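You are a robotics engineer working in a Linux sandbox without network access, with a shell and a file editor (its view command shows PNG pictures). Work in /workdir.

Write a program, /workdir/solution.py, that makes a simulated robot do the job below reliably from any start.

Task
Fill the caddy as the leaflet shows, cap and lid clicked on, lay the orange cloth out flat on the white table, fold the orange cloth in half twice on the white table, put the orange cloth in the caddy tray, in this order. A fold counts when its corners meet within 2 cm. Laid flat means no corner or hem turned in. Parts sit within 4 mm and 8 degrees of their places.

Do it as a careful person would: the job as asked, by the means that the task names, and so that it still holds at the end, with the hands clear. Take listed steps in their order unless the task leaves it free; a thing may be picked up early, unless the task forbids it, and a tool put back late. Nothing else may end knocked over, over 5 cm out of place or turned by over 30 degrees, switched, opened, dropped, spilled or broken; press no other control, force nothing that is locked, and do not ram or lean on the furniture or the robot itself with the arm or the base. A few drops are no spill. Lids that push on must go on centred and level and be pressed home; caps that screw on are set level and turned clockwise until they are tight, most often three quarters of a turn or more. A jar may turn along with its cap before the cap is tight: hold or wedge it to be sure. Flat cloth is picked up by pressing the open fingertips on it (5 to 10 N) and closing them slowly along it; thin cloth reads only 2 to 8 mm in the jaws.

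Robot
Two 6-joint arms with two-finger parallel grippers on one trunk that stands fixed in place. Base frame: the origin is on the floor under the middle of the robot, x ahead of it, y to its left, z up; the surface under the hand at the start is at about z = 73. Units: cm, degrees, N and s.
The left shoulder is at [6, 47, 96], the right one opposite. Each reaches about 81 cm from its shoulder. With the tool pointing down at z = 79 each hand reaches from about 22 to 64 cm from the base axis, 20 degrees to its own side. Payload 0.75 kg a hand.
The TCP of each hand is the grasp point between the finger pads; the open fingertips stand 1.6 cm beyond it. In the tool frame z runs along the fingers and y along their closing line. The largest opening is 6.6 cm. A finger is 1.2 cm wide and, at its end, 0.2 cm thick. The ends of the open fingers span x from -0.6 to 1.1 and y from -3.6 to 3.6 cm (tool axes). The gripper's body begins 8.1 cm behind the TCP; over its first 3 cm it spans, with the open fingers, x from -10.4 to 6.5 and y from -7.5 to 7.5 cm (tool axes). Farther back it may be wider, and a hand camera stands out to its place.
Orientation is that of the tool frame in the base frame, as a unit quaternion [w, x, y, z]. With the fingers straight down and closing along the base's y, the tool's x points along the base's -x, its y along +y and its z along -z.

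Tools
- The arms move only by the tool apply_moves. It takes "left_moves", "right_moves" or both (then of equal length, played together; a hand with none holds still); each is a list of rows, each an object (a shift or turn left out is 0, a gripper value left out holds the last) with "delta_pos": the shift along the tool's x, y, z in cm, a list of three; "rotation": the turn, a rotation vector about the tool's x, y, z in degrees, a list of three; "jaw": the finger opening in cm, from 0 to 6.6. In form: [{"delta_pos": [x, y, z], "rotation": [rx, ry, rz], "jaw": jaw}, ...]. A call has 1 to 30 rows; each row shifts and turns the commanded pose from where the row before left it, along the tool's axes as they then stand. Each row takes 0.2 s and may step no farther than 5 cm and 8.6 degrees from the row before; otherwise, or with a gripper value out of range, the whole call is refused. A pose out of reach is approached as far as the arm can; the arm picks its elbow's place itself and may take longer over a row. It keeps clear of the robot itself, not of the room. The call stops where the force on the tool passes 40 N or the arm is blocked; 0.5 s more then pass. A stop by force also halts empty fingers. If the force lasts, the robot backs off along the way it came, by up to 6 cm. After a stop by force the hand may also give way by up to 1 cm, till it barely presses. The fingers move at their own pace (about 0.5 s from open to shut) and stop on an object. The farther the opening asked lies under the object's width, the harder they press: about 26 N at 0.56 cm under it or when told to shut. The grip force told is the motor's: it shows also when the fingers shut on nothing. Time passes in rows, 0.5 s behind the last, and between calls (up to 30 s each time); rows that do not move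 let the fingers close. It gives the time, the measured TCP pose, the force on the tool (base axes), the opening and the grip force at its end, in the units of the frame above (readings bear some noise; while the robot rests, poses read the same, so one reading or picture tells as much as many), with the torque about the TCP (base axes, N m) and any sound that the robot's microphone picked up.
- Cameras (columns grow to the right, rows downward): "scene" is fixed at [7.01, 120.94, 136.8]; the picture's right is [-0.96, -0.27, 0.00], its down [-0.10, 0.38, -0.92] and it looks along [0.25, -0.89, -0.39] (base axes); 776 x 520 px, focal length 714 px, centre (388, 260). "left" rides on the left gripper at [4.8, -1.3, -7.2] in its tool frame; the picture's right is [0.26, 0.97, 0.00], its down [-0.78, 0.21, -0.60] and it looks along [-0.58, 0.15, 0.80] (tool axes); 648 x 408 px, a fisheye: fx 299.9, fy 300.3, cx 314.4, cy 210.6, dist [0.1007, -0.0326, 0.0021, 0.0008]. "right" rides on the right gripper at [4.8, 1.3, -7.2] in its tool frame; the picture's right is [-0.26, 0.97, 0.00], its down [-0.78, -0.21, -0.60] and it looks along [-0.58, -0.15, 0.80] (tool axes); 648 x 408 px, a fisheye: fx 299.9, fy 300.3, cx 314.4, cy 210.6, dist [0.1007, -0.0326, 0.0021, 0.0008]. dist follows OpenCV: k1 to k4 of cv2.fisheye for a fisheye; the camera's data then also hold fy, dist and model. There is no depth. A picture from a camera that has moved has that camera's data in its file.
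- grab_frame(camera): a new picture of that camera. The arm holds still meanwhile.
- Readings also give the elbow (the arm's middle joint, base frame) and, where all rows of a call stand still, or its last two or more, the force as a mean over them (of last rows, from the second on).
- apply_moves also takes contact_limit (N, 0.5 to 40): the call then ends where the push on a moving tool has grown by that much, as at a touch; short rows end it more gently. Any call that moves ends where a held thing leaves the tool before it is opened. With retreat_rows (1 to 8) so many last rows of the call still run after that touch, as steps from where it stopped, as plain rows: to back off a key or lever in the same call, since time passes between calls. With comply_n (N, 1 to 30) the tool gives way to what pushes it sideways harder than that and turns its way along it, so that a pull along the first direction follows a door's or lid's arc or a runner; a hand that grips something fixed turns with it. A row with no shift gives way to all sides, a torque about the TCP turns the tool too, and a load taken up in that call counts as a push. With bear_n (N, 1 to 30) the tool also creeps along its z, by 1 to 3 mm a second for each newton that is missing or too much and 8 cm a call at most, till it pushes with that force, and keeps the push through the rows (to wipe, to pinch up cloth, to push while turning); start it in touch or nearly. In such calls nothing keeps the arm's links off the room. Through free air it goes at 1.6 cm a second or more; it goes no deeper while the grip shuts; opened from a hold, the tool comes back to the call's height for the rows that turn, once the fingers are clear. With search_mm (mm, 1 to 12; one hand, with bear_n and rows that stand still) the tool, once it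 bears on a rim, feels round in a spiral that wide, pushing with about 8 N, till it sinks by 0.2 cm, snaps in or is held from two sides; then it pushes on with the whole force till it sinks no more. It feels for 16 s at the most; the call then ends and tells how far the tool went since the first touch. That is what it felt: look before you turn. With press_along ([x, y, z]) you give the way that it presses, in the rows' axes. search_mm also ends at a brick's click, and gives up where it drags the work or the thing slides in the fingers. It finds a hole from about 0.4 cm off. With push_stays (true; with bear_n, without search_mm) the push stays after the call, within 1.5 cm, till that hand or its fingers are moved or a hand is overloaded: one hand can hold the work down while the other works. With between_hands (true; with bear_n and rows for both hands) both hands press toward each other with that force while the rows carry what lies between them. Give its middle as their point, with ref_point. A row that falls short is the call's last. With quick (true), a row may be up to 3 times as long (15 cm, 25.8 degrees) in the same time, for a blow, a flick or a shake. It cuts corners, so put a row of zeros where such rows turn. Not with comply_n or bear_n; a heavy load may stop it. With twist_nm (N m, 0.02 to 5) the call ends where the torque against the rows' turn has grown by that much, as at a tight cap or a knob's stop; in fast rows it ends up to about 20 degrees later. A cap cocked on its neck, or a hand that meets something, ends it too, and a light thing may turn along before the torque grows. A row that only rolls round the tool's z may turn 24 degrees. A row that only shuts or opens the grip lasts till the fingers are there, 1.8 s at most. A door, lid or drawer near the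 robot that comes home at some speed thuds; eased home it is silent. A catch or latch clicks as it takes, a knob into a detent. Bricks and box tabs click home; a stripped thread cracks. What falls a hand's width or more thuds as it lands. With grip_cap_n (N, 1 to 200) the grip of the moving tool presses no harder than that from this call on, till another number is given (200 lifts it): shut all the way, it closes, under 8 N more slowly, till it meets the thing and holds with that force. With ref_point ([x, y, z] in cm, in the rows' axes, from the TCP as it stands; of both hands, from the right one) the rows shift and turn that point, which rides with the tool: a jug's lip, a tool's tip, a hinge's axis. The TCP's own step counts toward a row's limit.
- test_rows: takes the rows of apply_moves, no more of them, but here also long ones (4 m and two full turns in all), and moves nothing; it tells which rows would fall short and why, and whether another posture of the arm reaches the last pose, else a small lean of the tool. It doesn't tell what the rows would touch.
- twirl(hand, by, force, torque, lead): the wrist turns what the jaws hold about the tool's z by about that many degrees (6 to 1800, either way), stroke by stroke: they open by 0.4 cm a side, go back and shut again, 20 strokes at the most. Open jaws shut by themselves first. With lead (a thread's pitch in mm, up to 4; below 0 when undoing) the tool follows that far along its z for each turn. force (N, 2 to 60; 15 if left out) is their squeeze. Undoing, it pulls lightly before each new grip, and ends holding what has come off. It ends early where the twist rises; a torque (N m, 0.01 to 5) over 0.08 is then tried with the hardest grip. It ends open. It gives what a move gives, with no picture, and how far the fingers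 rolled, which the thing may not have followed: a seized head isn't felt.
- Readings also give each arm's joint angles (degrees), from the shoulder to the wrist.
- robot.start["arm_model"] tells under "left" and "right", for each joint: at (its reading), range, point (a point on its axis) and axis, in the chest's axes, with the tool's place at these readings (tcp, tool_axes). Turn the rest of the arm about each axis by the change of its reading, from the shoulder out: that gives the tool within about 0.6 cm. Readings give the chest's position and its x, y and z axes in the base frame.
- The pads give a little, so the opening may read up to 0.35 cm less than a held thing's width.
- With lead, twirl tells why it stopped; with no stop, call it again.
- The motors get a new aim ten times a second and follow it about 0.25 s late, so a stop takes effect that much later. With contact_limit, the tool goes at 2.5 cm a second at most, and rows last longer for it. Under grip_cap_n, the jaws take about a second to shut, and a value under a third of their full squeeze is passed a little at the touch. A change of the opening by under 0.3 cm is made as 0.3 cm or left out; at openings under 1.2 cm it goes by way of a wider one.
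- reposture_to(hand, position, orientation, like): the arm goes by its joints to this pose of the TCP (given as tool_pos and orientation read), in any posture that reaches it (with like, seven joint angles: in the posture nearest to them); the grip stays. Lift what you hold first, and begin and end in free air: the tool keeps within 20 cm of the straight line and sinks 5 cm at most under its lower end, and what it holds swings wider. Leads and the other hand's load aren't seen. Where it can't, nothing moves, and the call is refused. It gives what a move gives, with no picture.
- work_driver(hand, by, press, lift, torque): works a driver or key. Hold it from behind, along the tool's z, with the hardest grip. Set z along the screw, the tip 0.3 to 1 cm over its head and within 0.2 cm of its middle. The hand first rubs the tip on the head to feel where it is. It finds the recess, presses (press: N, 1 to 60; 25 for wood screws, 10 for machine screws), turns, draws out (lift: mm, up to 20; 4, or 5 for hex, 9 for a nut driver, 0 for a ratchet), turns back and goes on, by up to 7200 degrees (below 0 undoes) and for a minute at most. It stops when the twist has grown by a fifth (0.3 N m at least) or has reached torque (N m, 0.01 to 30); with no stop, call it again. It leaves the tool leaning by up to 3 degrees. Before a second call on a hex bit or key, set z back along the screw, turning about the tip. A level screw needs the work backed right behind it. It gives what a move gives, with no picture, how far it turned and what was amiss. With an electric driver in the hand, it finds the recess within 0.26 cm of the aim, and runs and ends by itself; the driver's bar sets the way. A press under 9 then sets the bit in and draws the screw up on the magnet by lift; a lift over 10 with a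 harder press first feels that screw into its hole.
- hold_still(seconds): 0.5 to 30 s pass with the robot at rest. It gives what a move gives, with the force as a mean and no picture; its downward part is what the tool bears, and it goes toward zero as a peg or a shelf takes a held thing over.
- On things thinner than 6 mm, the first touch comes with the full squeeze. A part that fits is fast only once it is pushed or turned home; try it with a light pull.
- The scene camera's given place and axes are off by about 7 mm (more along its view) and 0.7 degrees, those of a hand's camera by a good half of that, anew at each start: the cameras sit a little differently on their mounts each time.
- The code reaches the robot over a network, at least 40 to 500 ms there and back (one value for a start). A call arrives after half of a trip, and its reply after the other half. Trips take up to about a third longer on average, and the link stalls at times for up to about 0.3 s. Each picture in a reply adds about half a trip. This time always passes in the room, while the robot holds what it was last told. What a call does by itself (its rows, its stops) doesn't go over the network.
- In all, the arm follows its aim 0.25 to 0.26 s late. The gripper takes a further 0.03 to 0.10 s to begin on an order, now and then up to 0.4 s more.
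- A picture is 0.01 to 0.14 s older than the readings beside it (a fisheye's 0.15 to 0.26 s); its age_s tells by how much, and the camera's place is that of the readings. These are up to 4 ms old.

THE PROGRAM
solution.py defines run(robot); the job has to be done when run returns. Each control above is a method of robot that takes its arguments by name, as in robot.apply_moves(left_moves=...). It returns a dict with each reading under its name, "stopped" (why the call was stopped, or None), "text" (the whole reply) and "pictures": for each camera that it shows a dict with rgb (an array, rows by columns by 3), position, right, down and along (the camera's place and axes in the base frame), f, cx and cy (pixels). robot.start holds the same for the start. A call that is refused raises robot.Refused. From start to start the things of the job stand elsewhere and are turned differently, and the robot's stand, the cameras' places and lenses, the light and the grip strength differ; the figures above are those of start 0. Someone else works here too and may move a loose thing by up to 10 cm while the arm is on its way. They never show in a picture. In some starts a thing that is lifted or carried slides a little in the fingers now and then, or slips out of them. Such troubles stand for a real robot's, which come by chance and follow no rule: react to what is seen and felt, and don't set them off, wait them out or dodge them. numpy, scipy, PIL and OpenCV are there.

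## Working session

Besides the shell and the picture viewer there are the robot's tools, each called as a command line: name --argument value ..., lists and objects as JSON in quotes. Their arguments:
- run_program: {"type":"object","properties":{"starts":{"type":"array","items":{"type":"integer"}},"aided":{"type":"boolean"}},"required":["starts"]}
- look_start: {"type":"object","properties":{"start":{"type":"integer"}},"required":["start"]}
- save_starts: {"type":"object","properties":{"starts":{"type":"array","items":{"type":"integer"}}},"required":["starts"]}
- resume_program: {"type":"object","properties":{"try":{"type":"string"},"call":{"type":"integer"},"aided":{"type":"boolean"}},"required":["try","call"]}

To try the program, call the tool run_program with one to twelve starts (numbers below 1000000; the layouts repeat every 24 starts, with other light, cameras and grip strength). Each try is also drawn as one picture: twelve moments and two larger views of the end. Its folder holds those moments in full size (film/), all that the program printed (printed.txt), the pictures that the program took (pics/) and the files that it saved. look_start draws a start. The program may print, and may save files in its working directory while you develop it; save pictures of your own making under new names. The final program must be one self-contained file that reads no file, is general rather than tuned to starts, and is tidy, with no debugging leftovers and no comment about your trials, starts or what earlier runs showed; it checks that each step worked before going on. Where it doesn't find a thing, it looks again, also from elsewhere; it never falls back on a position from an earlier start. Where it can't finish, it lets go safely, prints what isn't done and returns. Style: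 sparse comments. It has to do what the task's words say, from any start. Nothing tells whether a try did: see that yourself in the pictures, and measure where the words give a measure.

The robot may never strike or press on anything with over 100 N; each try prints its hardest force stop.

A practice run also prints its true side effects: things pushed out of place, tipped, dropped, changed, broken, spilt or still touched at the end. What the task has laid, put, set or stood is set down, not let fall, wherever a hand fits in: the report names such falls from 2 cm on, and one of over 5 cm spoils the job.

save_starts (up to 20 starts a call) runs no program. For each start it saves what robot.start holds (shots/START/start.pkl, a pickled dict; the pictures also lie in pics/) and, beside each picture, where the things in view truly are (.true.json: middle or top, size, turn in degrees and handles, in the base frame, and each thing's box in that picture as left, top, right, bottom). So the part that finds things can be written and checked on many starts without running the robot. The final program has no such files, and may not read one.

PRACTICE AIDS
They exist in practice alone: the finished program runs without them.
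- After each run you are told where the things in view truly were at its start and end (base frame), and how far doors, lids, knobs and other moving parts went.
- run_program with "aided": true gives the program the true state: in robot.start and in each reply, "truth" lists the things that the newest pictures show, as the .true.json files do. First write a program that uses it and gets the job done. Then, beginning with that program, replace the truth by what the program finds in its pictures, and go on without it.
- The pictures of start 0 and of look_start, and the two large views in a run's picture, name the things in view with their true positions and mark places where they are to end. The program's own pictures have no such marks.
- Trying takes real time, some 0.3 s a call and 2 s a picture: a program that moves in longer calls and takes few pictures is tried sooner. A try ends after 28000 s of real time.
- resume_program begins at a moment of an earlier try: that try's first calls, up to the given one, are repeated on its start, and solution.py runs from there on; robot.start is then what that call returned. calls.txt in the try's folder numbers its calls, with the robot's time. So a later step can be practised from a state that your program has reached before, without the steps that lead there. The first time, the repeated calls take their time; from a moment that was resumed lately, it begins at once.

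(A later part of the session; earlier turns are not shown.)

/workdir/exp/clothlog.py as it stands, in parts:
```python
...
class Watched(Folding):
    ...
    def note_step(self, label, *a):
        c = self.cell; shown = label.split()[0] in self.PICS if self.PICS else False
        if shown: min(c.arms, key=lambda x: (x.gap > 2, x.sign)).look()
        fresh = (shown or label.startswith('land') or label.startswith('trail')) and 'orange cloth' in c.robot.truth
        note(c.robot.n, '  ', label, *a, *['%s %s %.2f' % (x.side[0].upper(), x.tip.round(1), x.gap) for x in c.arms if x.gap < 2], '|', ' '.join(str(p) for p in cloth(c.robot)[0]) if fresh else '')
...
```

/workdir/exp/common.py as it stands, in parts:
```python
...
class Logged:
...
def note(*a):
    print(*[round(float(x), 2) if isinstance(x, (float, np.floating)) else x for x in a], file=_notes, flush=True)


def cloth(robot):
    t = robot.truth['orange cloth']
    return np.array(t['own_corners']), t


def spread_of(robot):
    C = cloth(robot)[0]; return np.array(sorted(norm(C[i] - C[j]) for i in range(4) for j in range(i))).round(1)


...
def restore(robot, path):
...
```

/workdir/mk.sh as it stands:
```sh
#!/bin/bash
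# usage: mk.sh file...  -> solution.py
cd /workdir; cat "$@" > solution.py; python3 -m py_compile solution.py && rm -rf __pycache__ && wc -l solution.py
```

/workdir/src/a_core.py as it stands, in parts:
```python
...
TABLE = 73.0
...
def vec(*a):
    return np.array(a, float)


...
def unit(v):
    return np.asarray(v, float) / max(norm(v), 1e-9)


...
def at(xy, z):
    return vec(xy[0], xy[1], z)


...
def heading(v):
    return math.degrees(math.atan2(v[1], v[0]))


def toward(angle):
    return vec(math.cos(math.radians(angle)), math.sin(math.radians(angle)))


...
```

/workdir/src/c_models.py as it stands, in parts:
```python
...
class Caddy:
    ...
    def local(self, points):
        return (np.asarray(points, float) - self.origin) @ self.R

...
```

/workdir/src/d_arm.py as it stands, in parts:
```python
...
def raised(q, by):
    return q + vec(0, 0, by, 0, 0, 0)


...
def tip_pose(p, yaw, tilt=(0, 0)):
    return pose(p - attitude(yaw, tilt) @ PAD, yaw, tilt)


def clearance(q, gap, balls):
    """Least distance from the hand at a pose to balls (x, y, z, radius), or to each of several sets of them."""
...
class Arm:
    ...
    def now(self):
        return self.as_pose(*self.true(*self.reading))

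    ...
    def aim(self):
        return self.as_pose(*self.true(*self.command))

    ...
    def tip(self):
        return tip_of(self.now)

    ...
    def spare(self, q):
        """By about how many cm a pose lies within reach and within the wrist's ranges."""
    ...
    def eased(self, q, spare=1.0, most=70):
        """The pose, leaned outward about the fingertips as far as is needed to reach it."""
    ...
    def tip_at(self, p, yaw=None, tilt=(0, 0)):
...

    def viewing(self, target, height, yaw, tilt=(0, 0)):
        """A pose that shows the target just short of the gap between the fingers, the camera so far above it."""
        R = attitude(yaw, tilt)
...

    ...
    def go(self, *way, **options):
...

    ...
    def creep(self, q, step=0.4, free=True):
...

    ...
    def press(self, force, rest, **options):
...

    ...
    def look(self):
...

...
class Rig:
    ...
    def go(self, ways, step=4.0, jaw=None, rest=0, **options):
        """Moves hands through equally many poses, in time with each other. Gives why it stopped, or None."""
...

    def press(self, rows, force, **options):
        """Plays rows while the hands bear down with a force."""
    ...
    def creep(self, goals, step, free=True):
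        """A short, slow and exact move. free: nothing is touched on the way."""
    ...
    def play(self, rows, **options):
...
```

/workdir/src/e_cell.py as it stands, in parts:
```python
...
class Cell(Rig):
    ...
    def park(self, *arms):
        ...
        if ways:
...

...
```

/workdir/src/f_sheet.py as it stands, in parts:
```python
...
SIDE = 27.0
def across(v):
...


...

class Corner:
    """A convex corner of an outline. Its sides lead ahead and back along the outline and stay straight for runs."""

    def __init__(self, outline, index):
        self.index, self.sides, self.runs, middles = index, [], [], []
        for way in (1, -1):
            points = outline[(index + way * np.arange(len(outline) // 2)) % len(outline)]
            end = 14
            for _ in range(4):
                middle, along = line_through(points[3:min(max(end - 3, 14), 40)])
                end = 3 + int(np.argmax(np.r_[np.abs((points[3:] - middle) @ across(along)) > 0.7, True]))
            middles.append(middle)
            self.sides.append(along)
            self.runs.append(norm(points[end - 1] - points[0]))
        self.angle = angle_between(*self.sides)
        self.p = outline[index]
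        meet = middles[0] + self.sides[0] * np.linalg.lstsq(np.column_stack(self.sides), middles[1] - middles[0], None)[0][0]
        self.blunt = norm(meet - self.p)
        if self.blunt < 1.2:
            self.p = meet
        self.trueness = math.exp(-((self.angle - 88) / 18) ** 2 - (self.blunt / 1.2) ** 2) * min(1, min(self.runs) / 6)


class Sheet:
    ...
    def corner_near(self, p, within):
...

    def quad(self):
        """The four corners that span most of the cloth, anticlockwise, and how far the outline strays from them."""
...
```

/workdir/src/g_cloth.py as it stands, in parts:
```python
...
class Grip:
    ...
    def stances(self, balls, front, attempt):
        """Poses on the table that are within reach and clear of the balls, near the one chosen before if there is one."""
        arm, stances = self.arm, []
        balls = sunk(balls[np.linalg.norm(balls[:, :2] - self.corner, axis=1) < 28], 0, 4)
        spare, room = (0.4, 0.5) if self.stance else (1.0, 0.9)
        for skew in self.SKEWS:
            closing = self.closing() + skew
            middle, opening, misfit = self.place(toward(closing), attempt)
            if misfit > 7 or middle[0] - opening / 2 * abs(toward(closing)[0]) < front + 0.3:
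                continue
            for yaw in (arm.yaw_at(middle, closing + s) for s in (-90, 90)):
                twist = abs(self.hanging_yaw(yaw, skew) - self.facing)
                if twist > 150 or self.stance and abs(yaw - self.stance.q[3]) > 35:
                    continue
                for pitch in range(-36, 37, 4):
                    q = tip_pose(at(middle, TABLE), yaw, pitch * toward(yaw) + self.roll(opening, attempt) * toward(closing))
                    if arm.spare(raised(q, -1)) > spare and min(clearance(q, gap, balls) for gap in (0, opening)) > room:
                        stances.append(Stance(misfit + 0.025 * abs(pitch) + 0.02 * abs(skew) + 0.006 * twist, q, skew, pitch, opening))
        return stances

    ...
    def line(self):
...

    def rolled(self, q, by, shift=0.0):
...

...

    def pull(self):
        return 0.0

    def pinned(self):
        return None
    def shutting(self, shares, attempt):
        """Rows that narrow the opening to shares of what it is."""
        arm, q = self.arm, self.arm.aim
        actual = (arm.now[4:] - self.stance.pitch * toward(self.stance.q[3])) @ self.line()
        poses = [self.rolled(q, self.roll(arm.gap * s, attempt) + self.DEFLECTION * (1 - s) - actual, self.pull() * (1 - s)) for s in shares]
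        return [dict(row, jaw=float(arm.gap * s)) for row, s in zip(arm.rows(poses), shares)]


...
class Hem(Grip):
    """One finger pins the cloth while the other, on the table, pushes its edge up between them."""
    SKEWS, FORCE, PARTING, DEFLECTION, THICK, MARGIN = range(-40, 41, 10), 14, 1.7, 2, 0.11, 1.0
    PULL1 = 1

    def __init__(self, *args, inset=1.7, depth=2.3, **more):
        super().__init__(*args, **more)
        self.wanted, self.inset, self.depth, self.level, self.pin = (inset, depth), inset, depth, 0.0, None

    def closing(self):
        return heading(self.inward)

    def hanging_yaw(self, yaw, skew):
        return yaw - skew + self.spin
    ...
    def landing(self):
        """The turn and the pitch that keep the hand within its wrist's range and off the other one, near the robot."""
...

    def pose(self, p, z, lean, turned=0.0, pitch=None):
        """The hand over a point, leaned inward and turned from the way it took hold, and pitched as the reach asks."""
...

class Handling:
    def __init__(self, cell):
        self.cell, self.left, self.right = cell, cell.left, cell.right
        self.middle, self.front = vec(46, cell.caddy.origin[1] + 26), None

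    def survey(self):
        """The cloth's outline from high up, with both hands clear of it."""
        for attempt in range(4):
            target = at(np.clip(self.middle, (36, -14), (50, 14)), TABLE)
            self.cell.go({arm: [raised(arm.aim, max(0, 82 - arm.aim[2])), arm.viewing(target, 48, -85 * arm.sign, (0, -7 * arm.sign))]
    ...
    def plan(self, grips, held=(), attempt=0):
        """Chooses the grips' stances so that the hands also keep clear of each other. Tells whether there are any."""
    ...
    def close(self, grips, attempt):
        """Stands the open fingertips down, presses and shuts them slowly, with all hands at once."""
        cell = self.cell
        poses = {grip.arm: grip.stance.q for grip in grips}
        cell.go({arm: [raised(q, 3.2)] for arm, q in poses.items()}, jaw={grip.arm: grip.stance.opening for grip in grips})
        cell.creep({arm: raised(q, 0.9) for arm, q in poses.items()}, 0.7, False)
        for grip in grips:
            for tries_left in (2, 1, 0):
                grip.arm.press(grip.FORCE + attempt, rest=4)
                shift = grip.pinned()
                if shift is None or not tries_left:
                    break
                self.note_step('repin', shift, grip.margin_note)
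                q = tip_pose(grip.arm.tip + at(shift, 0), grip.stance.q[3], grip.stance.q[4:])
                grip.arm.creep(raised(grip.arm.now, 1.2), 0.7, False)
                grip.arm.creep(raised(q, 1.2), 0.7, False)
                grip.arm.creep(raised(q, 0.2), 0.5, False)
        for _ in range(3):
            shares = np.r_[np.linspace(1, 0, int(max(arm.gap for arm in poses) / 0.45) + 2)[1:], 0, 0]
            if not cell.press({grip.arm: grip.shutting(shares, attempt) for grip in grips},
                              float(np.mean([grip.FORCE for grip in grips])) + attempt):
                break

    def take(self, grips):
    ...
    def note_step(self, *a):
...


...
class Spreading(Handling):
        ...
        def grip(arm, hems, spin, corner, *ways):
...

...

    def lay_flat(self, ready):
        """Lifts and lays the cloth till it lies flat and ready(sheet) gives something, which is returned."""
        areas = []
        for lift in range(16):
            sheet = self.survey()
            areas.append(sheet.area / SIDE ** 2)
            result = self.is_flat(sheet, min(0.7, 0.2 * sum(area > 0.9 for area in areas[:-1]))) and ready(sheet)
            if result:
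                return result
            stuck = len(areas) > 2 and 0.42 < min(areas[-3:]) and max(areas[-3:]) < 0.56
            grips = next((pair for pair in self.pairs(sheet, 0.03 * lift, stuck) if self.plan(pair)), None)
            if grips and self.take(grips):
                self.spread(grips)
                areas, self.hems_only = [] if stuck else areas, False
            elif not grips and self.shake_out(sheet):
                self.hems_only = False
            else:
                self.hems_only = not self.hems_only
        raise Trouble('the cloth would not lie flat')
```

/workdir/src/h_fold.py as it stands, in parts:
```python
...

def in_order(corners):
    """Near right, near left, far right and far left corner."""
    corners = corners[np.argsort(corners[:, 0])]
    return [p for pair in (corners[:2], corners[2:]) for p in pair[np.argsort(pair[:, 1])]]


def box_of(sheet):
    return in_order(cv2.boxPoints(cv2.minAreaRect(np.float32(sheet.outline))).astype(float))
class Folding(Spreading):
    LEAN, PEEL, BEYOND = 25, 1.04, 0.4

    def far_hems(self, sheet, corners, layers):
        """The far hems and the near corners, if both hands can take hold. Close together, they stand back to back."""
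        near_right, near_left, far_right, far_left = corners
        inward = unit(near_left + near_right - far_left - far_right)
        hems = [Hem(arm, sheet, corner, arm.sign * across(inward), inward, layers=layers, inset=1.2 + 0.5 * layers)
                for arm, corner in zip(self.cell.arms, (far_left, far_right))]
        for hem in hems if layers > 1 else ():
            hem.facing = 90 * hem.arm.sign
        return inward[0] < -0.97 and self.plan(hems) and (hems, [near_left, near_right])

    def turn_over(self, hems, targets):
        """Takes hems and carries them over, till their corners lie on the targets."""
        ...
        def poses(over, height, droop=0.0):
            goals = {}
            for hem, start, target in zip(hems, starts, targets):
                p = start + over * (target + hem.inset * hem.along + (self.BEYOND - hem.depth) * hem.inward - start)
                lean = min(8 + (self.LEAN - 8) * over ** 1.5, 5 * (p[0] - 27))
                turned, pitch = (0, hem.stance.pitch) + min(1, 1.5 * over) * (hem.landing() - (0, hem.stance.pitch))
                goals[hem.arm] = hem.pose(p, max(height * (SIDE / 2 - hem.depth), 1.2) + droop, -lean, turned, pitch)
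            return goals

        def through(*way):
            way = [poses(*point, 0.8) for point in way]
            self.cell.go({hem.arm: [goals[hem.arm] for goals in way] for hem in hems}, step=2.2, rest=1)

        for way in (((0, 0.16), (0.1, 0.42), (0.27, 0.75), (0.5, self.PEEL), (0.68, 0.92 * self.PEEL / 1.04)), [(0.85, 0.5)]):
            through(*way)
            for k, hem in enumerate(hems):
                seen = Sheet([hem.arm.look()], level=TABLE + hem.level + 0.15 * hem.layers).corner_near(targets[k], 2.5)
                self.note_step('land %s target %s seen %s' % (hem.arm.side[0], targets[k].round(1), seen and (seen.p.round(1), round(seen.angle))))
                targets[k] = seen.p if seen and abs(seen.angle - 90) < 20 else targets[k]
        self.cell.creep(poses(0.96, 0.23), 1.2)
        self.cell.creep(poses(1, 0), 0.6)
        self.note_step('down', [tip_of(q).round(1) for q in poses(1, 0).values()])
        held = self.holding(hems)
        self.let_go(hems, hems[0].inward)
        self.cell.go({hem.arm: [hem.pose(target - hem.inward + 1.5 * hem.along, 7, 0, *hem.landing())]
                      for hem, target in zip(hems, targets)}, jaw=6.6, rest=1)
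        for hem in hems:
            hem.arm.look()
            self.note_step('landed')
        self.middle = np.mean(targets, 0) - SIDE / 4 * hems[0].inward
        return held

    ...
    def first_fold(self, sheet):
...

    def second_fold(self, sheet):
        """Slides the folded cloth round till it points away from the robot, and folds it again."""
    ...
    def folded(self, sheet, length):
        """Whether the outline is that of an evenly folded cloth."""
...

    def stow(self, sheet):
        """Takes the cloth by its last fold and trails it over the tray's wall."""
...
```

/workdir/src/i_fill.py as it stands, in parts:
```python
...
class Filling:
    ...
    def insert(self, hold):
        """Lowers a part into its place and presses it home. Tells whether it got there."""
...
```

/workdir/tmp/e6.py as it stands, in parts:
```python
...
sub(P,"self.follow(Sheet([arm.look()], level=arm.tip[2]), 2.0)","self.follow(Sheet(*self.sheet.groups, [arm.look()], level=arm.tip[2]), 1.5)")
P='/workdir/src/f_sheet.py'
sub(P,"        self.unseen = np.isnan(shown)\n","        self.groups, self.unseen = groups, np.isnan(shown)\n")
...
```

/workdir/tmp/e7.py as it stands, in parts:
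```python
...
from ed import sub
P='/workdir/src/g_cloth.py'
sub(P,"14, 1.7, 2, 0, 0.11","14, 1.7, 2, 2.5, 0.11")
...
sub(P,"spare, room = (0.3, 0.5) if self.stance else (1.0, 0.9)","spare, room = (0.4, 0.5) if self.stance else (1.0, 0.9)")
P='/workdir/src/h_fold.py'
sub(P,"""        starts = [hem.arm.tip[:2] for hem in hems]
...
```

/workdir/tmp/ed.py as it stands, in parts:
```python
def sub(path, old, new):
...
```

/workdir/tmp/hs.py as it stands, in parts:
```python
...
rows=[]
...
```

```bash
cd /workdir && cat exp/h1.py | head -30; ls runs/038_start0/*.pkl; grep -n "PAD" src/c_models.py | head -5
```

```text
def resumed(robot, path):
    c, st = restore(robot, path)
    w = Watched(c); vars(w).update(st['work']); w.im = None
    return c, w


def run(robot):
    robot = Logged(robot)
    try:
        c, w = resumed(robot, '/workdir/runs/033_start16/state258.pkl'); w.PICS = ('down', 'stow'); w.LIMIT = 99
        sheet = w.survey()
        if w.folded(sheet, SIDE):
            w.second_fold(sheet)
            sheet = w.survey()
            w.folded(sheet, SIDE / 2)
            w.stow(sheet)
            c.right.go(c.right.viewing(c.caddy.origin, 30, 0), jaw=6.6, rest=1); c.right.look()
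            note('END', c.caddy.local(cloth(robot)[0]).ravel(), spread_of(robot))
    except Exception:
        import traceback; note(traceback.format_exc())
runs/038_start0/log.pkl
runs/038_start0/state030.pkl
runs/038_start0/state055.pkl
runs/038_start0/state072.pkl
runs/038_start0/state093.pkl
runs/038_start0/state125.pkl
runs/038_start0/state131.pkl
runs/038_start0/state156.pkl
runs/038_start0/state176.pkl
runs/038_start0/state207.pkl
runs/038_start0/state209.pkl
runs/038_start0/state231.pkl
runs/038_start0/state252.pkl
runs/038_start0/state284.pkl
runs/038_start0/state290.pkl
runs/038_start0/state307.pkl
runs/038_start0/state332.pkl
runs/038_start0/state352.pkl
runs/038_start0/state383.pkl
runs/038_start0/state385.pkl
runs/038_start0/state416.pkl
runs/038_start0/state418.pkl
runs/038_start0/state470.pkl
runs/038_start0/state476.pkl
5:PAD = vec(0.33, 0.0, 1.66)
```

```bash
cd /workdir && python tmp/mr.py 4 0.75 - 038_start0:93-119 && sed -n 95,112p runs/038_start0/calls.txt | cut -c1-200
```

```text
95 173.6 s grab_frame
96 173.8 s grab_frame
97 175.3 s apply_moves
98 177.4 s apply_moves
99 178.8 s apply_moves
100 178.9 s grab_frame
101 180.4 s apply_moves
102 180.5 s grab_frame
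103 182.6 s apply_moves
104 183.9 s apply_moves
105 185.2 s apply_moves
106 188.5 s apply_moves
107 188.6 s grab_frame
108 188.8 s grab_frame
109 190.3 s apply_moves
110 190.4 s grab_frame
111 190.6 s grab_frame
112 192.5 s apply_moves
```

View /workdir/tmp/m.png

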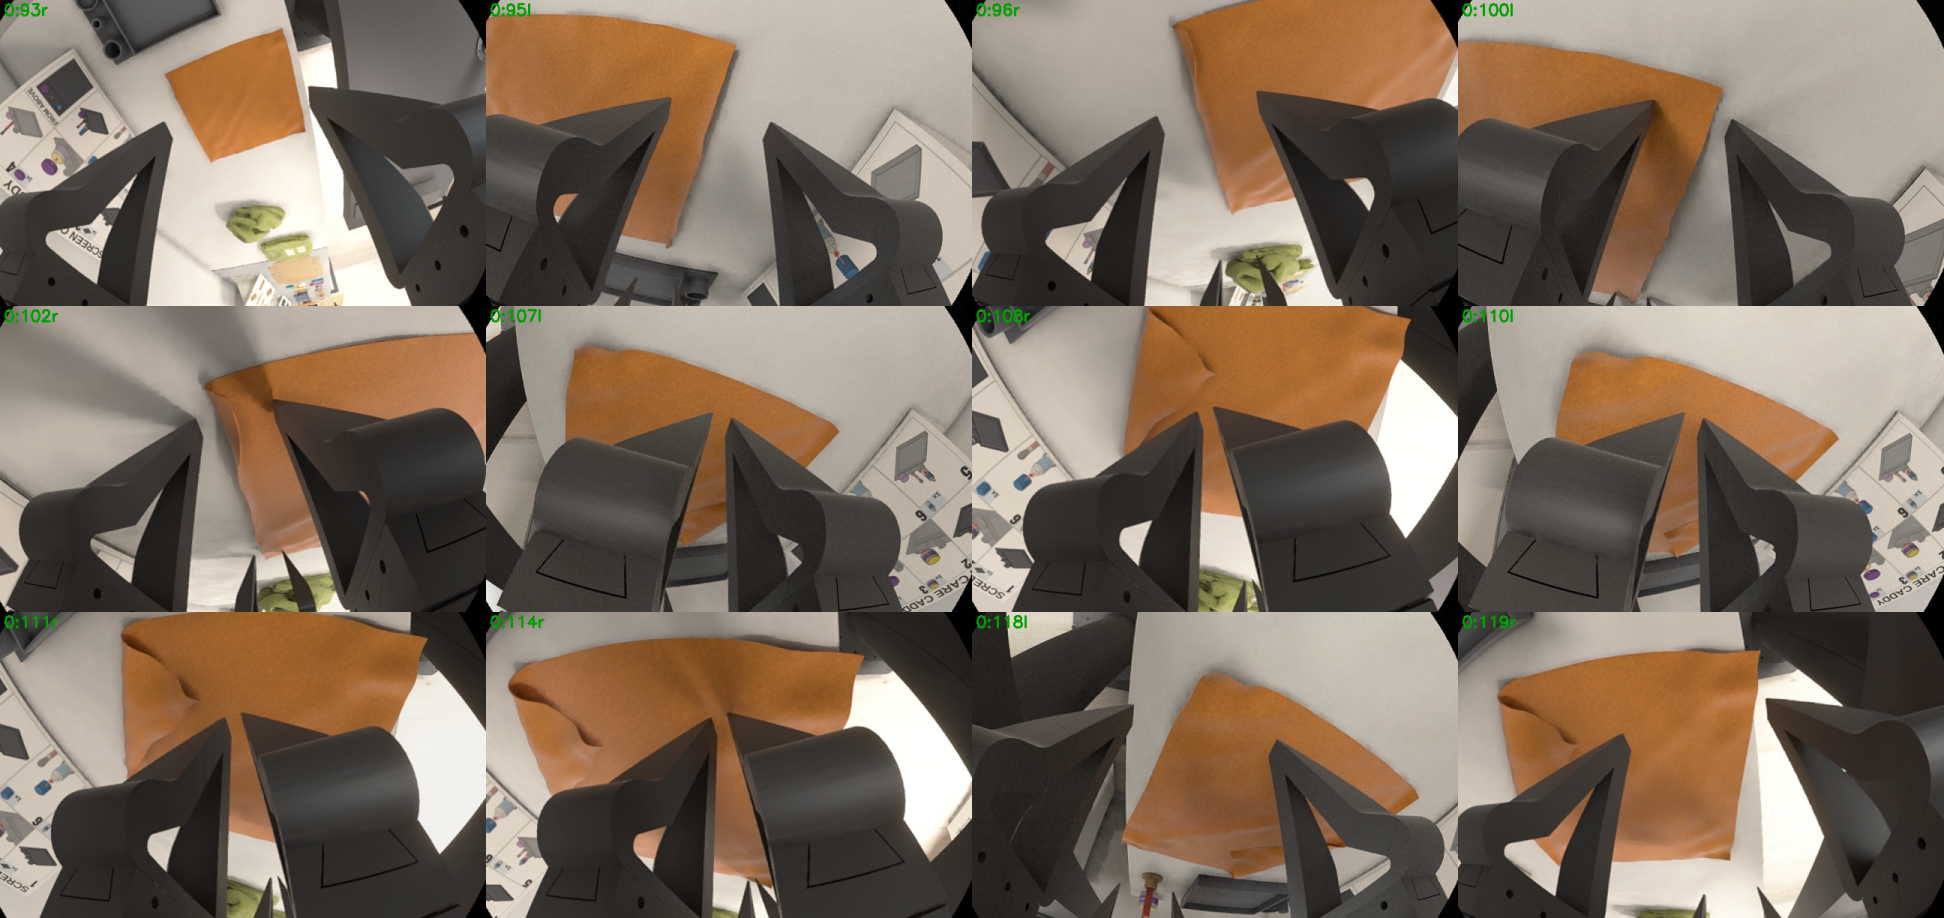

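```bash
cd /workdir && cat > exp/k1.py <<'E'


def resumed(robot, path):
    c, st = restore(robot, path)
    w = Watched(c); vars(w).update(st['work']); w.im = None
    return c, w


def run(robot):
    robot = Logged(robot)
    try:
        c, w = resumed(robot, '/workdir/runs/038_start0/state093.pkl')
        def report(arm, label):
            arm.look(); note(robot.n, label, arm.tip.round(1), arm.gap, '|', ' '.join(str(p) for p in cloth(robot)[0]))
        for arm, i, out in ((c.right, 3, vec(1, 0)), (c.left, 1, vec(-1, 0)), (c.left, 0, vec(1, 0))):
            c.park(*[a for a in c.arms if a is not arm])
            C = cloth(robot)[0]; p = C[i, :2] + (0, -1.3 * arm.sign); yaw = -90 * arm.sign
            def q(d, z): return arm.tip_at(at(p + d * out, z), yaw)
            arm.go(q(-3, 88), q(-3, 76.5), jaw=0.6, step=4.8, rest=1)
            report(arm, 'before %d' % i)
            arm.creep(q(-3, 74), 0.7, False); arm.press(6, rest=3); z = arm.tip[2]
            arm.creep(q(-3, z + 0.5), 0.3, False)
            arm.creep(q(-0.3, z + 0.35), 0.7, False); report(arm, 'half')
            arm.creep(q(2.5, z + 0.35), 0.7, False); arm.go(q(2.5, 77), q(0, 77), rest=1); report(arm, 'wiped')
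            p = cloth(robot)[0][i, :2] + (0, -1.0 * arm.sign)
            arm.creep(q(-2.0, z + 1.5), 0.7, False); arm.creep(q(-2.0, z + 0.4), 0.7, False); arm.creep(q(-0.3, z + 0.3), 0.5, False)
            arm.press(10, rest=6); report(arm, 'pressing')
            arm.go(raised(arm.aim, 4), rest=1); report(arm, 'pressed')
    except Exception:
        import traceback; note(traceback.format_exc())
E
./mk.sh src/[a-i]_*.py exp/common.py exp/clothlog.py exp/k1.py
```

```text
2146 solution.py
```

resume_program --try "038_start0" --call 93 --aided true

```text
start 0: the program ran to its end; ended at 245 s after 53 calls; force stops 0; side effects: care spray on the floor; care cap on the floor; care lid on the floor; picture: runs/039_start0/film.png
truly, at the start (base frame, cm): screen spray middle [31.5, -15.2, 77.8], turned 131.0 degrees; dust brush middle [28.4, -21.0, 79.1], turned -84.0 degrees; putty tin middle [28.5, -33.4, 74.8], turned -22.0 degrees; spray cap middle [34.3, 11.9, 74.5], turned 134.0 degrees; putty lid middle [36.2, -3.2, 73.6], turned 49.0 degrees; orange cloth middle [53.6, 0.9, 74.7], its own corners [[44.5, 8.4, 74.0], [47.2, 2.6, 73.1], [54.4, -11.3, 73.1], [58.9, 3.6, 75.0]], 30% lying open; white table top [56.8, 28.0, 73.0], turned -90.0 degrees; caddy tray top [45.3, -25.0, 73.6], turned -90.0 degrees; brush stand middle [28.4, -21.0, 74.2], turned -84.0 degrees; cleaning caddy middle [48.2, -25.0, 74.8], turned -90.0 degrees; leaflet middle [77.2, -3.2, 86.3], turned -91.0 degrees; green t-shirt middle [50.2, 49.2, 76.5], its own corners (two of the hem, then the upper outer ends) [[52.6, 43.1, 73.1], [47.9, 48.2, 73.1], [51.2, 59.9, 73.1], [54.0, 51.6, 73.1]], the middle of its top edge [52.3, 50.7, 80.7], 17% lying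 open
truly, at the end (base frame, cm): screen spray middle [-1.6, -52.5, 1.6], turned 60.0 degrees; dust brush middle [28.4, -21.0, 79.1], turned -84.0 degrees; putty tin middle [28.5, -33.4, 74.8], turned -22.0 degrees; putty lid middle [0.2, -44.9, 0.6], turned -4.0 degrees; orange cloth middle [39.6, 4.5, 73.2], its own corners [[53.4, 18.3, 73.2], [26.3, 17.1, 74.2], [26.1, -9.5, 73.5], [51.8, -8.4, 74.3]], 96% lying open; white table top [56.8, 28.0, 73.0], turned -90.0 degrees; caddy tray top [45.3, -25.0, 73.6], turned -90.0 degrees; leaflet middle [77.2, -3.2, 86.3], turned -91.0 degrees; green t-shirt middle [50.2, 49.2, 76.5], its own corners (two of the hem, then the upper outer ends) [[52.6, 43.1, 73.1], [47.9, 48.2, 73.1], [51.2, 59.9, 73.1], [54.0, 51.6, 73.1]], the middle of its top edge [52.3, 50.7, 80.7], 17% lying open; brush stand middle [28.4, -21.0, 74.2], turned -84.0 degrees; cleaning caddy middle [48.2, -25.0, 74.8], turned -90.0 degrees
```

```bash
cd /workdir; cat runs/039_start0/notes.txt; python tmp/mr.py 5 0.6 - 039_start0:93-200
```

```text
96 before 3 [48.2 -7.  76.9] 0.6 | [53.1 18.2 73.8] [26.1 17.  74.4] [25.7 -9.1 73.5] [51.2 -8.7 74. ]
101 half [51.3 -6.9 74.3] 0.6 | [53.1 18.2 73.7] [26.1 17.  74.4] [26.  -9.5 73.5] [51.5 -8.4 74. ]
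104 wiped [51.2 -7.6 75.2] 0.6 | [53.1 18.2 73.7] [26.1 17.  74.4] [26.  -9.5 73.5] [51.7 -8.3 74.3]
109 pressing [52.4 -6.7 73.8] 0.6 | [53.1 18.3 73.7] [26.1 17.  74.4] [26.1 -9.6 73.5] [52.5 -8.3 74.3]
111 pressed [51.7 -7.4 74.9] 0.6 | [53.1 18.3 73.7] [26.1 17.  74.4] [26.1 -9.6 73.5] [51.8 -8.4 74.3]
114 before 1 [29.2 15.2 77.2] 0.56 | [53.1 18.3 73.7] [26.1 17.  74.4] [26.1 -9.6 73.5] [51.8 -8.4 74.3]
119 half [26.6 15.1 74.4] 0.56 | [53.1 18.3 73.7] [26.1 17.  74.4] [26.1 -9.6 73.5] [51.8 -8.4 74.3]
122 wiped [25.9 15.8 77.1] 0.56 | [53.1 18.3 73.7] [26.1 17.  74.4] [26.1 -9.6 73.5] [51.8 -8.4 74.3]
127 pressing [26.8 14.9 73.1] 0.56 | [53.1 18.3 73.7] [26.  16.8 74.2] [26.1 -9.6 73.5] [51.8 -8.4 74.3]
129 pressed [26.5 15.4 75.5] 0.56 | [53.1 18.3 73.7] [26.1 17.1 74.2] [26.1 -9.6 73.5] [51.8 -8.4 74.3]
131 before 0 [50.1 16.4 76.9] 0.56 | [53.1 18.3 73.7] [26.1 17.1 74.2] [26.1 -9.6 73.5] [51.8 -8.4 74.3]
136 half [52.7 16.6 73.4] 0.56 | [53.3 18.3 73.1] [26.1 17.1 74.2] [26.1 -9.6 73.5] [51.8 -8.4 74.3]
139 wiped [52.8 17.3 76. ] 0.56 | [53.2 18.3 73.3] [26.1 17.1 74.2] [26.1 -9.6 73.5] [51.8 -8.4 74.3]
144 pressing [53.2 16.8 73.1] 0.56 | [53.7 18.  73. ] [26.3 17.1 74.2] [26.1 -9.5 73.5] [51.8 -8.4 74.3]
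146 pressed [52.6 17.2 74.5] 0.56 | [53.4 18.3 73.2] [26.3 17.1 74.2] [26.1 -9.5 73.5] [51.8 -8.4 74.3]
```

View /workdir/tmp/m.png

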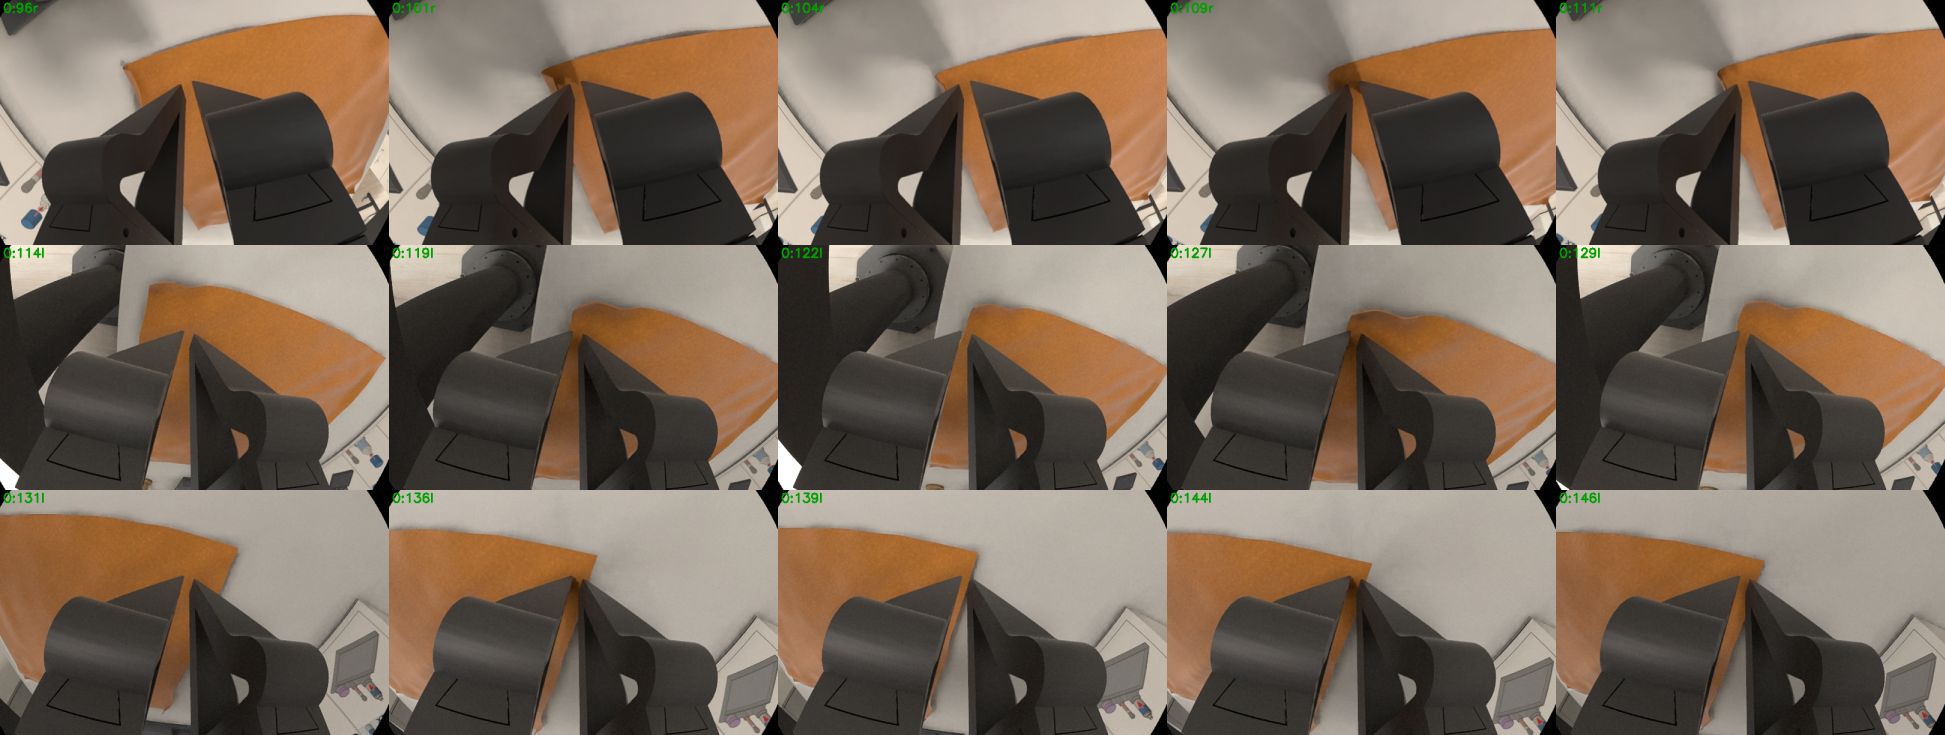

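```bash
cd /workdir && cp -r src src_bak13
cat > tmp/e.py <<'E'
import sys; sys.path.insert(0,'tmp')
from ed import sub
g='src/g_cloth.py'; h='src/h_fold.py'
sub(g,'''                    q = tip_pose(at(middle, TABLE), yaw, pitch * toward(yaw) + self.roll(opening, attempt) * toward(closing))
                    if arm.spare(raised(q, -1)) > spare and min(clearance(q, gap, balls) for gap in (0, opening)) > room:
''','''                    q, shut = (tip_pose(at(middle + shift * toward(closing), TABLE), yaw, pitch * toward(yaw) + roll * toward(closing))
                               for shift, roll in ((0, self.roll(opening, attempt)),
                                                   (self.pull(opening), self.roll(0, attempt) + self.DEFLECTION)))
                    if (all(arm.spare(raised(p, -1)) > spare for p in (q, shut))
                            and min(clearance(q, opening, balls), clearance(shut, 0, balls)) > room):
''')
sub(g,'''    def pull(self):
        return 0.0
''','''    def pull(self, opening):
        return 0.0
''')
sub(g,'''        poses = [self.rolled(q, self.roll(arm.gap * s, attempt) + self.DEFLECTION * (1 - s) - actual, self.pull() * (1 - s)) for s in shares]
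''','''        poses = [self.rolled(q, self.roll(arm.gap * s, attempt) + self.DEFLECTION * (1 - s) - actual, self.pull(arm.gap) * (1 - s))
                 for s in shares]
''')
sub(g,'''    PULL1 = 1

''','''
''')
sub(g,'''    def pull(self):
        """How far the hand moves inward as it shuts. More than keeps the inner finger still takes the lower layers too."""
        return self.stance.opening / 2 + 0.8 if self.layers > 1 else self.PULL1 * self.stance.opening / 2
''','''    def pull(self, opening):
        """How far the hand moves inward as it shuts. More than keeps the inner finger still takes the lower layers too."""
        return opening * (0.72 if self.layers > 1 else 0.5)
''')
sub(g,'''class Handling:
''','''class Wipe(Grip):
    """One finger pins the cloth while the other, opening just above it, strokes a curled corner flat."""
    SKEWS, FORCE, DEFLECTION = range(-30, 31, 15), 8, 0

    def closing(self):
        return heading(self.inward + 0.7 * self.along)

    def place(self, line, attempt):
        return self.corner + line, 6.0, 0

    def stances(self, balls, front, attempt):
        self.facing = self.arm.aim[3]
        return super().stances(balls, front - 4, attempt)

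    def roll(self, gap, attempt):
        return -4.0

    def pull(self, opening):
        return opening / 2 - 0.3

    def opening(self):
        actual = (self.arm.now[4:] - self.stance.pitch * toward(self.stance.q[3])) @ self.line()
        gaps = np.r_[np.linspace(0.6, self.stance.opening, 9), self.stance.opening]
        poses = [self.rolled(self.arm.aim, self.roll(gap, 0) - actual, -self.pull(gap)) for gap in gaps]
        return [dict(row, jaw=float(gap)) for row, gap in zip(self.arm.rows(poses), gaps)]


class Handling:
''')
sub(g,'''            if not cell.press({grip.arm: grip.shutting(shares, attempt) for grip in grips},
                              float(np.mean([grip.FORCE for grip in grips])) + attempt):
                break
''','''            stopped = cell.press({grip.arm: grip.shutting(shares, attempt) for grip in grips},
                                 float(np.mean([grip.FORCE for grip in grips])) + attempt)
            if stopped in (None, 'out of reach'):
                break
        if stopped:
            cell.play({arm: [{'jaw': 0.0}] * 3 for arm in poses})

    def smooth(self, wipes):
        """Strokes corners flat, with both hands at once where they have room."""
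        if not self.plan(wipes):
            for wipe in wipes if len(wipes) > 1 else ():
                self.cell.park(*[arm for arm in self.cell.arms if arm is not wipe.arm])
                self.smooth([wipe])
            return
        starts = {wipe.arm: wipe.rolled(wipe.stance.q, 0, wipe.pull(wipe.stance.opening)) for wipe in wipes}
        self.cell.go({arm: [arm.eased(raised(q, np.clip(arm.aim[2] - q[2], 4, 16))), raised(q, 3.5)] for arm, q in starts.items()},
                     step=4.8, jaw=0.6)
        self.cell.creep({arm: raised(q, 1) for arm, q in starts.items()}, 0.7, False)
        self.cell.press({arm: [{}] * 5 for arm in starts}, Wipe.FORCE)
        self.note_step('wipe0', [(w.corner.round(1), w.stance.skew, w.stance.pitch) for w in wipes])
        self.cell.press({wipe.arm: wipe.opening() for wipe in wipes}, Wipe.FORCE)
        self.cell.go({arm: [raised(arm.aim, 2), raised(arm.aim, 6)] for arm in starts}, step=2)
        self.note_step('wiped')
''')
sub(g,'''    def lay_flat(self, ready):
        """Lifts and lays the cloth till it lies flat and ready(sheet) gives something, which is returned."""
        areas = []
        for lift in range(16):
            sheet = self.survey()
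''','''    def tidied(self, sheet):
        """A cloth that lies nearly flat, with the corners that it was held by stroked out."""
        corners, stray = sheet.quad()
        if stray > 2.5 or sheet.area < 0.88 * SIDE ** 2 or self.doubtful is None:
            return sheet
        near_right, near_left, far_right, far_left = in_order(corners)
        inward = unit(near_left + near_right - far_left - far_right)
        self.smooth([Wipe(arm, sheet, corner - 0.4 * inward, arm.sign * across(inward), inward)
                     for arm, corner in zip(self.cell.arms, (far_left, far_right))])
        return self.survey()

    def lay_flat(self, ready):
        """Lifts and lays the cloth till it lies flat and ready(sheet) gives something, which is returned."""
        areas = []
        for lift in range(16):
            sheet = self.tidied(self.survey())
''')
sub(h,'''def in_order(corners):
    """Near right, near left, far right and far left corner."""
    corners = corners[np.argsort(corners[:, 0])]
    return [p for pair in (corners[:2], corners[2:]) for p in pair[np.argsort(pair[:, 1])]]


''','')
sub('src/f_sheet.py','''class Corner:''','''def in_order(corners):
    """Near right, near left, far right and far left corner."""
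    corners = corners[np.argsort(corners[:, 0])]
    return [p for pair in (corners[:2], corners[2:]) for p in pair[np.argsort(pair[:, 1])]]


class Corner:''')
sub(h,"LEAN, PEEL, BEYOND = 25, 1.04, 0.4","LEAN, PEEL, BEYOND, INSET = 25, 1.1, 0.2, 2.8")
sub(h,"inset=1.2 + 0.5 * layers)","inset=self.INSET)")
sub(h,"max(height * (SIDE / 2 - hem.depth), 1.2)","max(height * (SIDE / 2 - hem.depth), 1.4)")
sub(h,"(0.68, 0.92 * self.PEEL / 1.04)), [(0.85, 0.5)]):","(0.68, 0.98)), [(0.85, 0.64)]):")
sub(h,".corner_near(targets[k], 2.5)",".corner_near(targets[k], 4)")
sub(h,"poses(0.96, 0.23)","poses(0.96, 0.32)")
sub(h,'''        self.cell.go({hem.arm: [hem.pose(target - hem.inward + 1.5 * hem.along, 7, 0, *hem.landing())]
                      for hem, target in zip(hems, targets)}, jaw=6.6, rest=1)
        for hem in hems:
            hem.arm.look()
            self.note_step('landed')
''','''        self.note_step('released')
        self.smooth([Wipe(hem.arm, None, target, hem.along, -hem.inward) for hem, target in zip(hems, targets)])
        self.cell.go({hem.arm: [hem.pose(target - hem.inward + 1.5 * hem.along, 7, 0, *hem.landing())]
                      for hem, target in zip(hems, targets)}, jaw=6.6, rest=1)
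        for hem in hems:
            hem.arm.look()
            self.note_step('landed')
''')
sub('exp/clothlog.py',"fresh = (shown or label.startswith('land') or label.startswith('trail'))","fresh = (shown or label.startswith('landed') or label.startswith('land ') or label.startswith('trail'))")
E
python tmp/e.py && cat > exp/k2.py <<'E'


def resumed(robot, path):
    c, st = restore(robot, path)
    w = Watched(c); vars(w).update(st['work']); w.im = None
    return c, w


def run(robot):
    robot = Logged(robot)
    try:
        c, w = resumed(robot, '/workdir/runs/038_start0/state093.pkl'); w.PICS = ('down', 'released', 'wipe0', 'wiped', 'stow'); w.folding = 1
        sheet = w.tidied(w.survey())
        w.turn_over(*w.first_fold(sheet))
        sheet = w.survey(); note('FOLD1', spread_of(robot)[:2])
        if w.folded(sheet, SIDE):
            w.second_fold(sheet)
            sheet = w.survey(); note('FOLD2', spread_of(robot))
            w.folded(sheet, SIDE / 2)
            w.stow(sheet)
            c.right.go(c.right.viewing(c.caddy.origin, 30, 0), jaw=6.6, rest=1); c.right.look()
            note('END', c.caddy.local(cloth(robot)[0]).ravel(), spread_of(robot))
    except Exception:
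        import traceback; note(traceback.format_exc())
E
cat tmp/mock.py
```

```text
from dev import *
import time
class Mock:
    class Refused(Exception): pass
    def __init__(s):
        s.start=pickle.load(open('shots/3/start.pkl','rb')); s.r={k:v for k,v in s.start.items() if k.startswith(('left_','right_'))}; s.n=0; s.worst={}; s.label=''; s.rows=0
    def apply_moves(s,**kw):
        tr={}
        for side in ('left','right'):
            p=vec(*s.r[side+'_tool_pos']); w,x,y,z=s.r[side+'_orientation']; R=Rotation.from_quat([x,y,z,w]).as_matrix(); arm=getattr(s.cell,side)
            for row in kw.get(side+'_moves',[]):
                assert norm(row.get('delta_pos',[0]))<=5 and norm(row.get('rotation',[0]))<=8.6
                p=p+R@np.array(row.get('delta_pos',[0,0,0.])); R=R@turn(row.get('rotation',[0,0,0.]))
                tr.setdefault(side,[]).append(arm.as_pose(p,R))
                if 'jaw' in row: assert 0<=row['jaw']<=6.6; s.r[side+'_finger_gap']=max(0.18,row['jaw'])
                if 'bear_n' not in kw:
                    q=arm.as_pose(p,R); o=s.worst.setdefault(s.label,[9,9,0,9]); o[0]=min(o[0],arm.spare(q)); o[1]=min(o[1],clearance(q,s.r[side+'_finger_gap'],s.balls)); o[2]=max(o[2],norm(q[4:]))
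            if 'bear_n' in kw and side+'_moves' in kw: p[2]+=73-tip_of(arm.as_pose(p,R))[2]; arm.command=(p,R)
            s.r[side+'_tool_pos']=p.tolist(); s.r[side+'_orientation']=np.roll(Rotation.from_matrix(R).as_quat(),1).tolist()
        o=s.worst.setdefault(s.label,[9,9,0,9]); k=max(map(len,tr.values()))
        for a,b in zip(*[tr.get(a.side,[a.now]*k) for a in s.cell.arms]): 
            m=clearance(a,1,hand_balls(b)); o[3]=min(o[3],m)
            if m<0 and len(sys.argv)>2: print('      HIT',s.label,s.n,a.round(),b.round(),round(m,1))
        s.n+=1; s.rows+=max(len(kw.get(k,[])) for k in ('left_moves','right_moves')); return dict(s.r,text='',stopped=None)
POLY=[None]
def fake(view,points):
    m=np.zeros(points.shape[:2],np.uint8); cv2.fillPoly(m,[np.int32((POLY[0]-Sheet.LOW)[:,::-1]/Sheet.CELL*16)],1,8,4); return np.float32(m)
Sheet.cloth_in=staticmethod(fake); Arm.look=lambda s:None; Arm.SAG=np.zeros(6); Arm.PLAY=np.zeros(6); Cell.find_caddy=lambda *a:None
def rect(x0,x1,y0,y1): return np.array([(x0,y0),(x1,y0),(x1,y1),(x0,y1)],float)
def setup(tx,ty):
    rb=Mock(); c=Cell(rb); rb.cell=c; c.caddy=Caddy((tx,ty),0)
    for p in c.parts: p.placed=True
    c.set_caddy(c.caddy); front=tx-20.5; back=front+37; left=ty+66
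    c.fixtures += [(back + 1 + z / 2, y, TABLE + z, 1) for y in np.arange(ty-10, 40, 2) for z in range(0, 27, 2)]
    c.fixtures += [(x, left + 2 + z / 2, TABLE + z, 2) for x in np.arange(front + 12, back, 2) for z in range(0, 8, 2)]+[(tx-15,ty+4,74,2.2)]
    rb.balls=c.obstacles(); w=Folding(c); w.front,w.right_end,w.left_end=front,ty+9.5,left; c.park(*c.arms)
    return rb,c,w
def d(g): return '%s%s y%d s%d p%d'%(type(g).__name__[0],g.arm.side[0],g.stance.q[3],g.stance.skew,g.stance.pitch)
if __name__=='__main__':
  for tx,ty in ((45.3,-20),(45.3,-25),(45.3,-40),(50.3,-25),(50.3,-30)):
    rb,c,w=setup(tx,ty); f=w.front; y=w.centre_for(27); t0=time.time(); print('tray',tx,ty,'y',y)
    G=[]; Handling.note_grasp=lambda s,g,a:G.append(d(g))
    yy=w.centre_for(38)
    for name,poly in (('tri',np.array([(f+24,yy+18.5),(f+24,yy-18.5),(f+5,yy)])),('square',rect(f+2.5,f+29.5,y-13.5,y+13.5)),('side tuck',rect(f+2.5,f+29.5,y-9,y+13.5)),('side tuck r',rect(f+2.5,f+29.5,y-13.5,y+9)))[:int(sys.argv[1])]:
        POLY[0]=poly; rb.label='survey'; S=w.survey(); w.doubtful=f+27; rb.label=name
        g=next((p for p in w.pairs(S,0) if w.plan(p)),None)
        if g is None: print('  ',name,'NO PLAN'); continue
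        w.take(g); real=w.holding
        span=norm(g[0].corner-g[1].corner)-3.4; w.holding=lambda gs:norm(c.left.tip-c.right.tip)<span+0.3 or sys._getframe(1).f_code.co_name!='spread' or sys._getframe(1).f_lineno>L0
        import inspect; src,l0=inspect.getsourcelines(Spreading.spread); L0=l0+5
        w.spread(g); w.holding=real; print('  ',name,G,[x.corner.round() for x in g],round(g[0].spin)); G.clear()
    n=f+1.6
    POLY[0]=rect(n,n+27,y-13.5,y+13.5); rb.label='survey'; S=w.survey(); rb.label='fold1'; r=w.first_fold(S); print('   flat',w.is_flat(S),bool(r))
    if r: w.turn_over(*r)
    POLY[0]=rect(n,n+13.2,y-13.5,y+13.5); rb.label='survey'; S=w.survey(); rb.label='slide'
    sl=w.slide
    def slide(start,yaw,goal,by):
        sl(start,yaw,goal,by); POLY[0]=rect(goal[0]-13.5,goal[0]+13.5,goal[1]-6.6,goal[1]+6.6); rb.label='fold2'; print('    slide',goal,round(yaw),round(by))
    w.slide=slide
    print('   ',w.folded(S,27),w.second_fold(S))
    m=POLY[0].mean(0); POLY[0]=rect(m[0]-12.5,m[0]+0.5,m[1]-6.6,m[1]+6.6); rb.label='survey'; S=w.survey(); rb.label='stow'; print('   ',w.folded(S,13.5),w.stow(S),G)
    print('   ',{k:np.round(v,1).tolist() for k,v in rb.worst.items()},rb.rows,round(time.time()-t0))
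```

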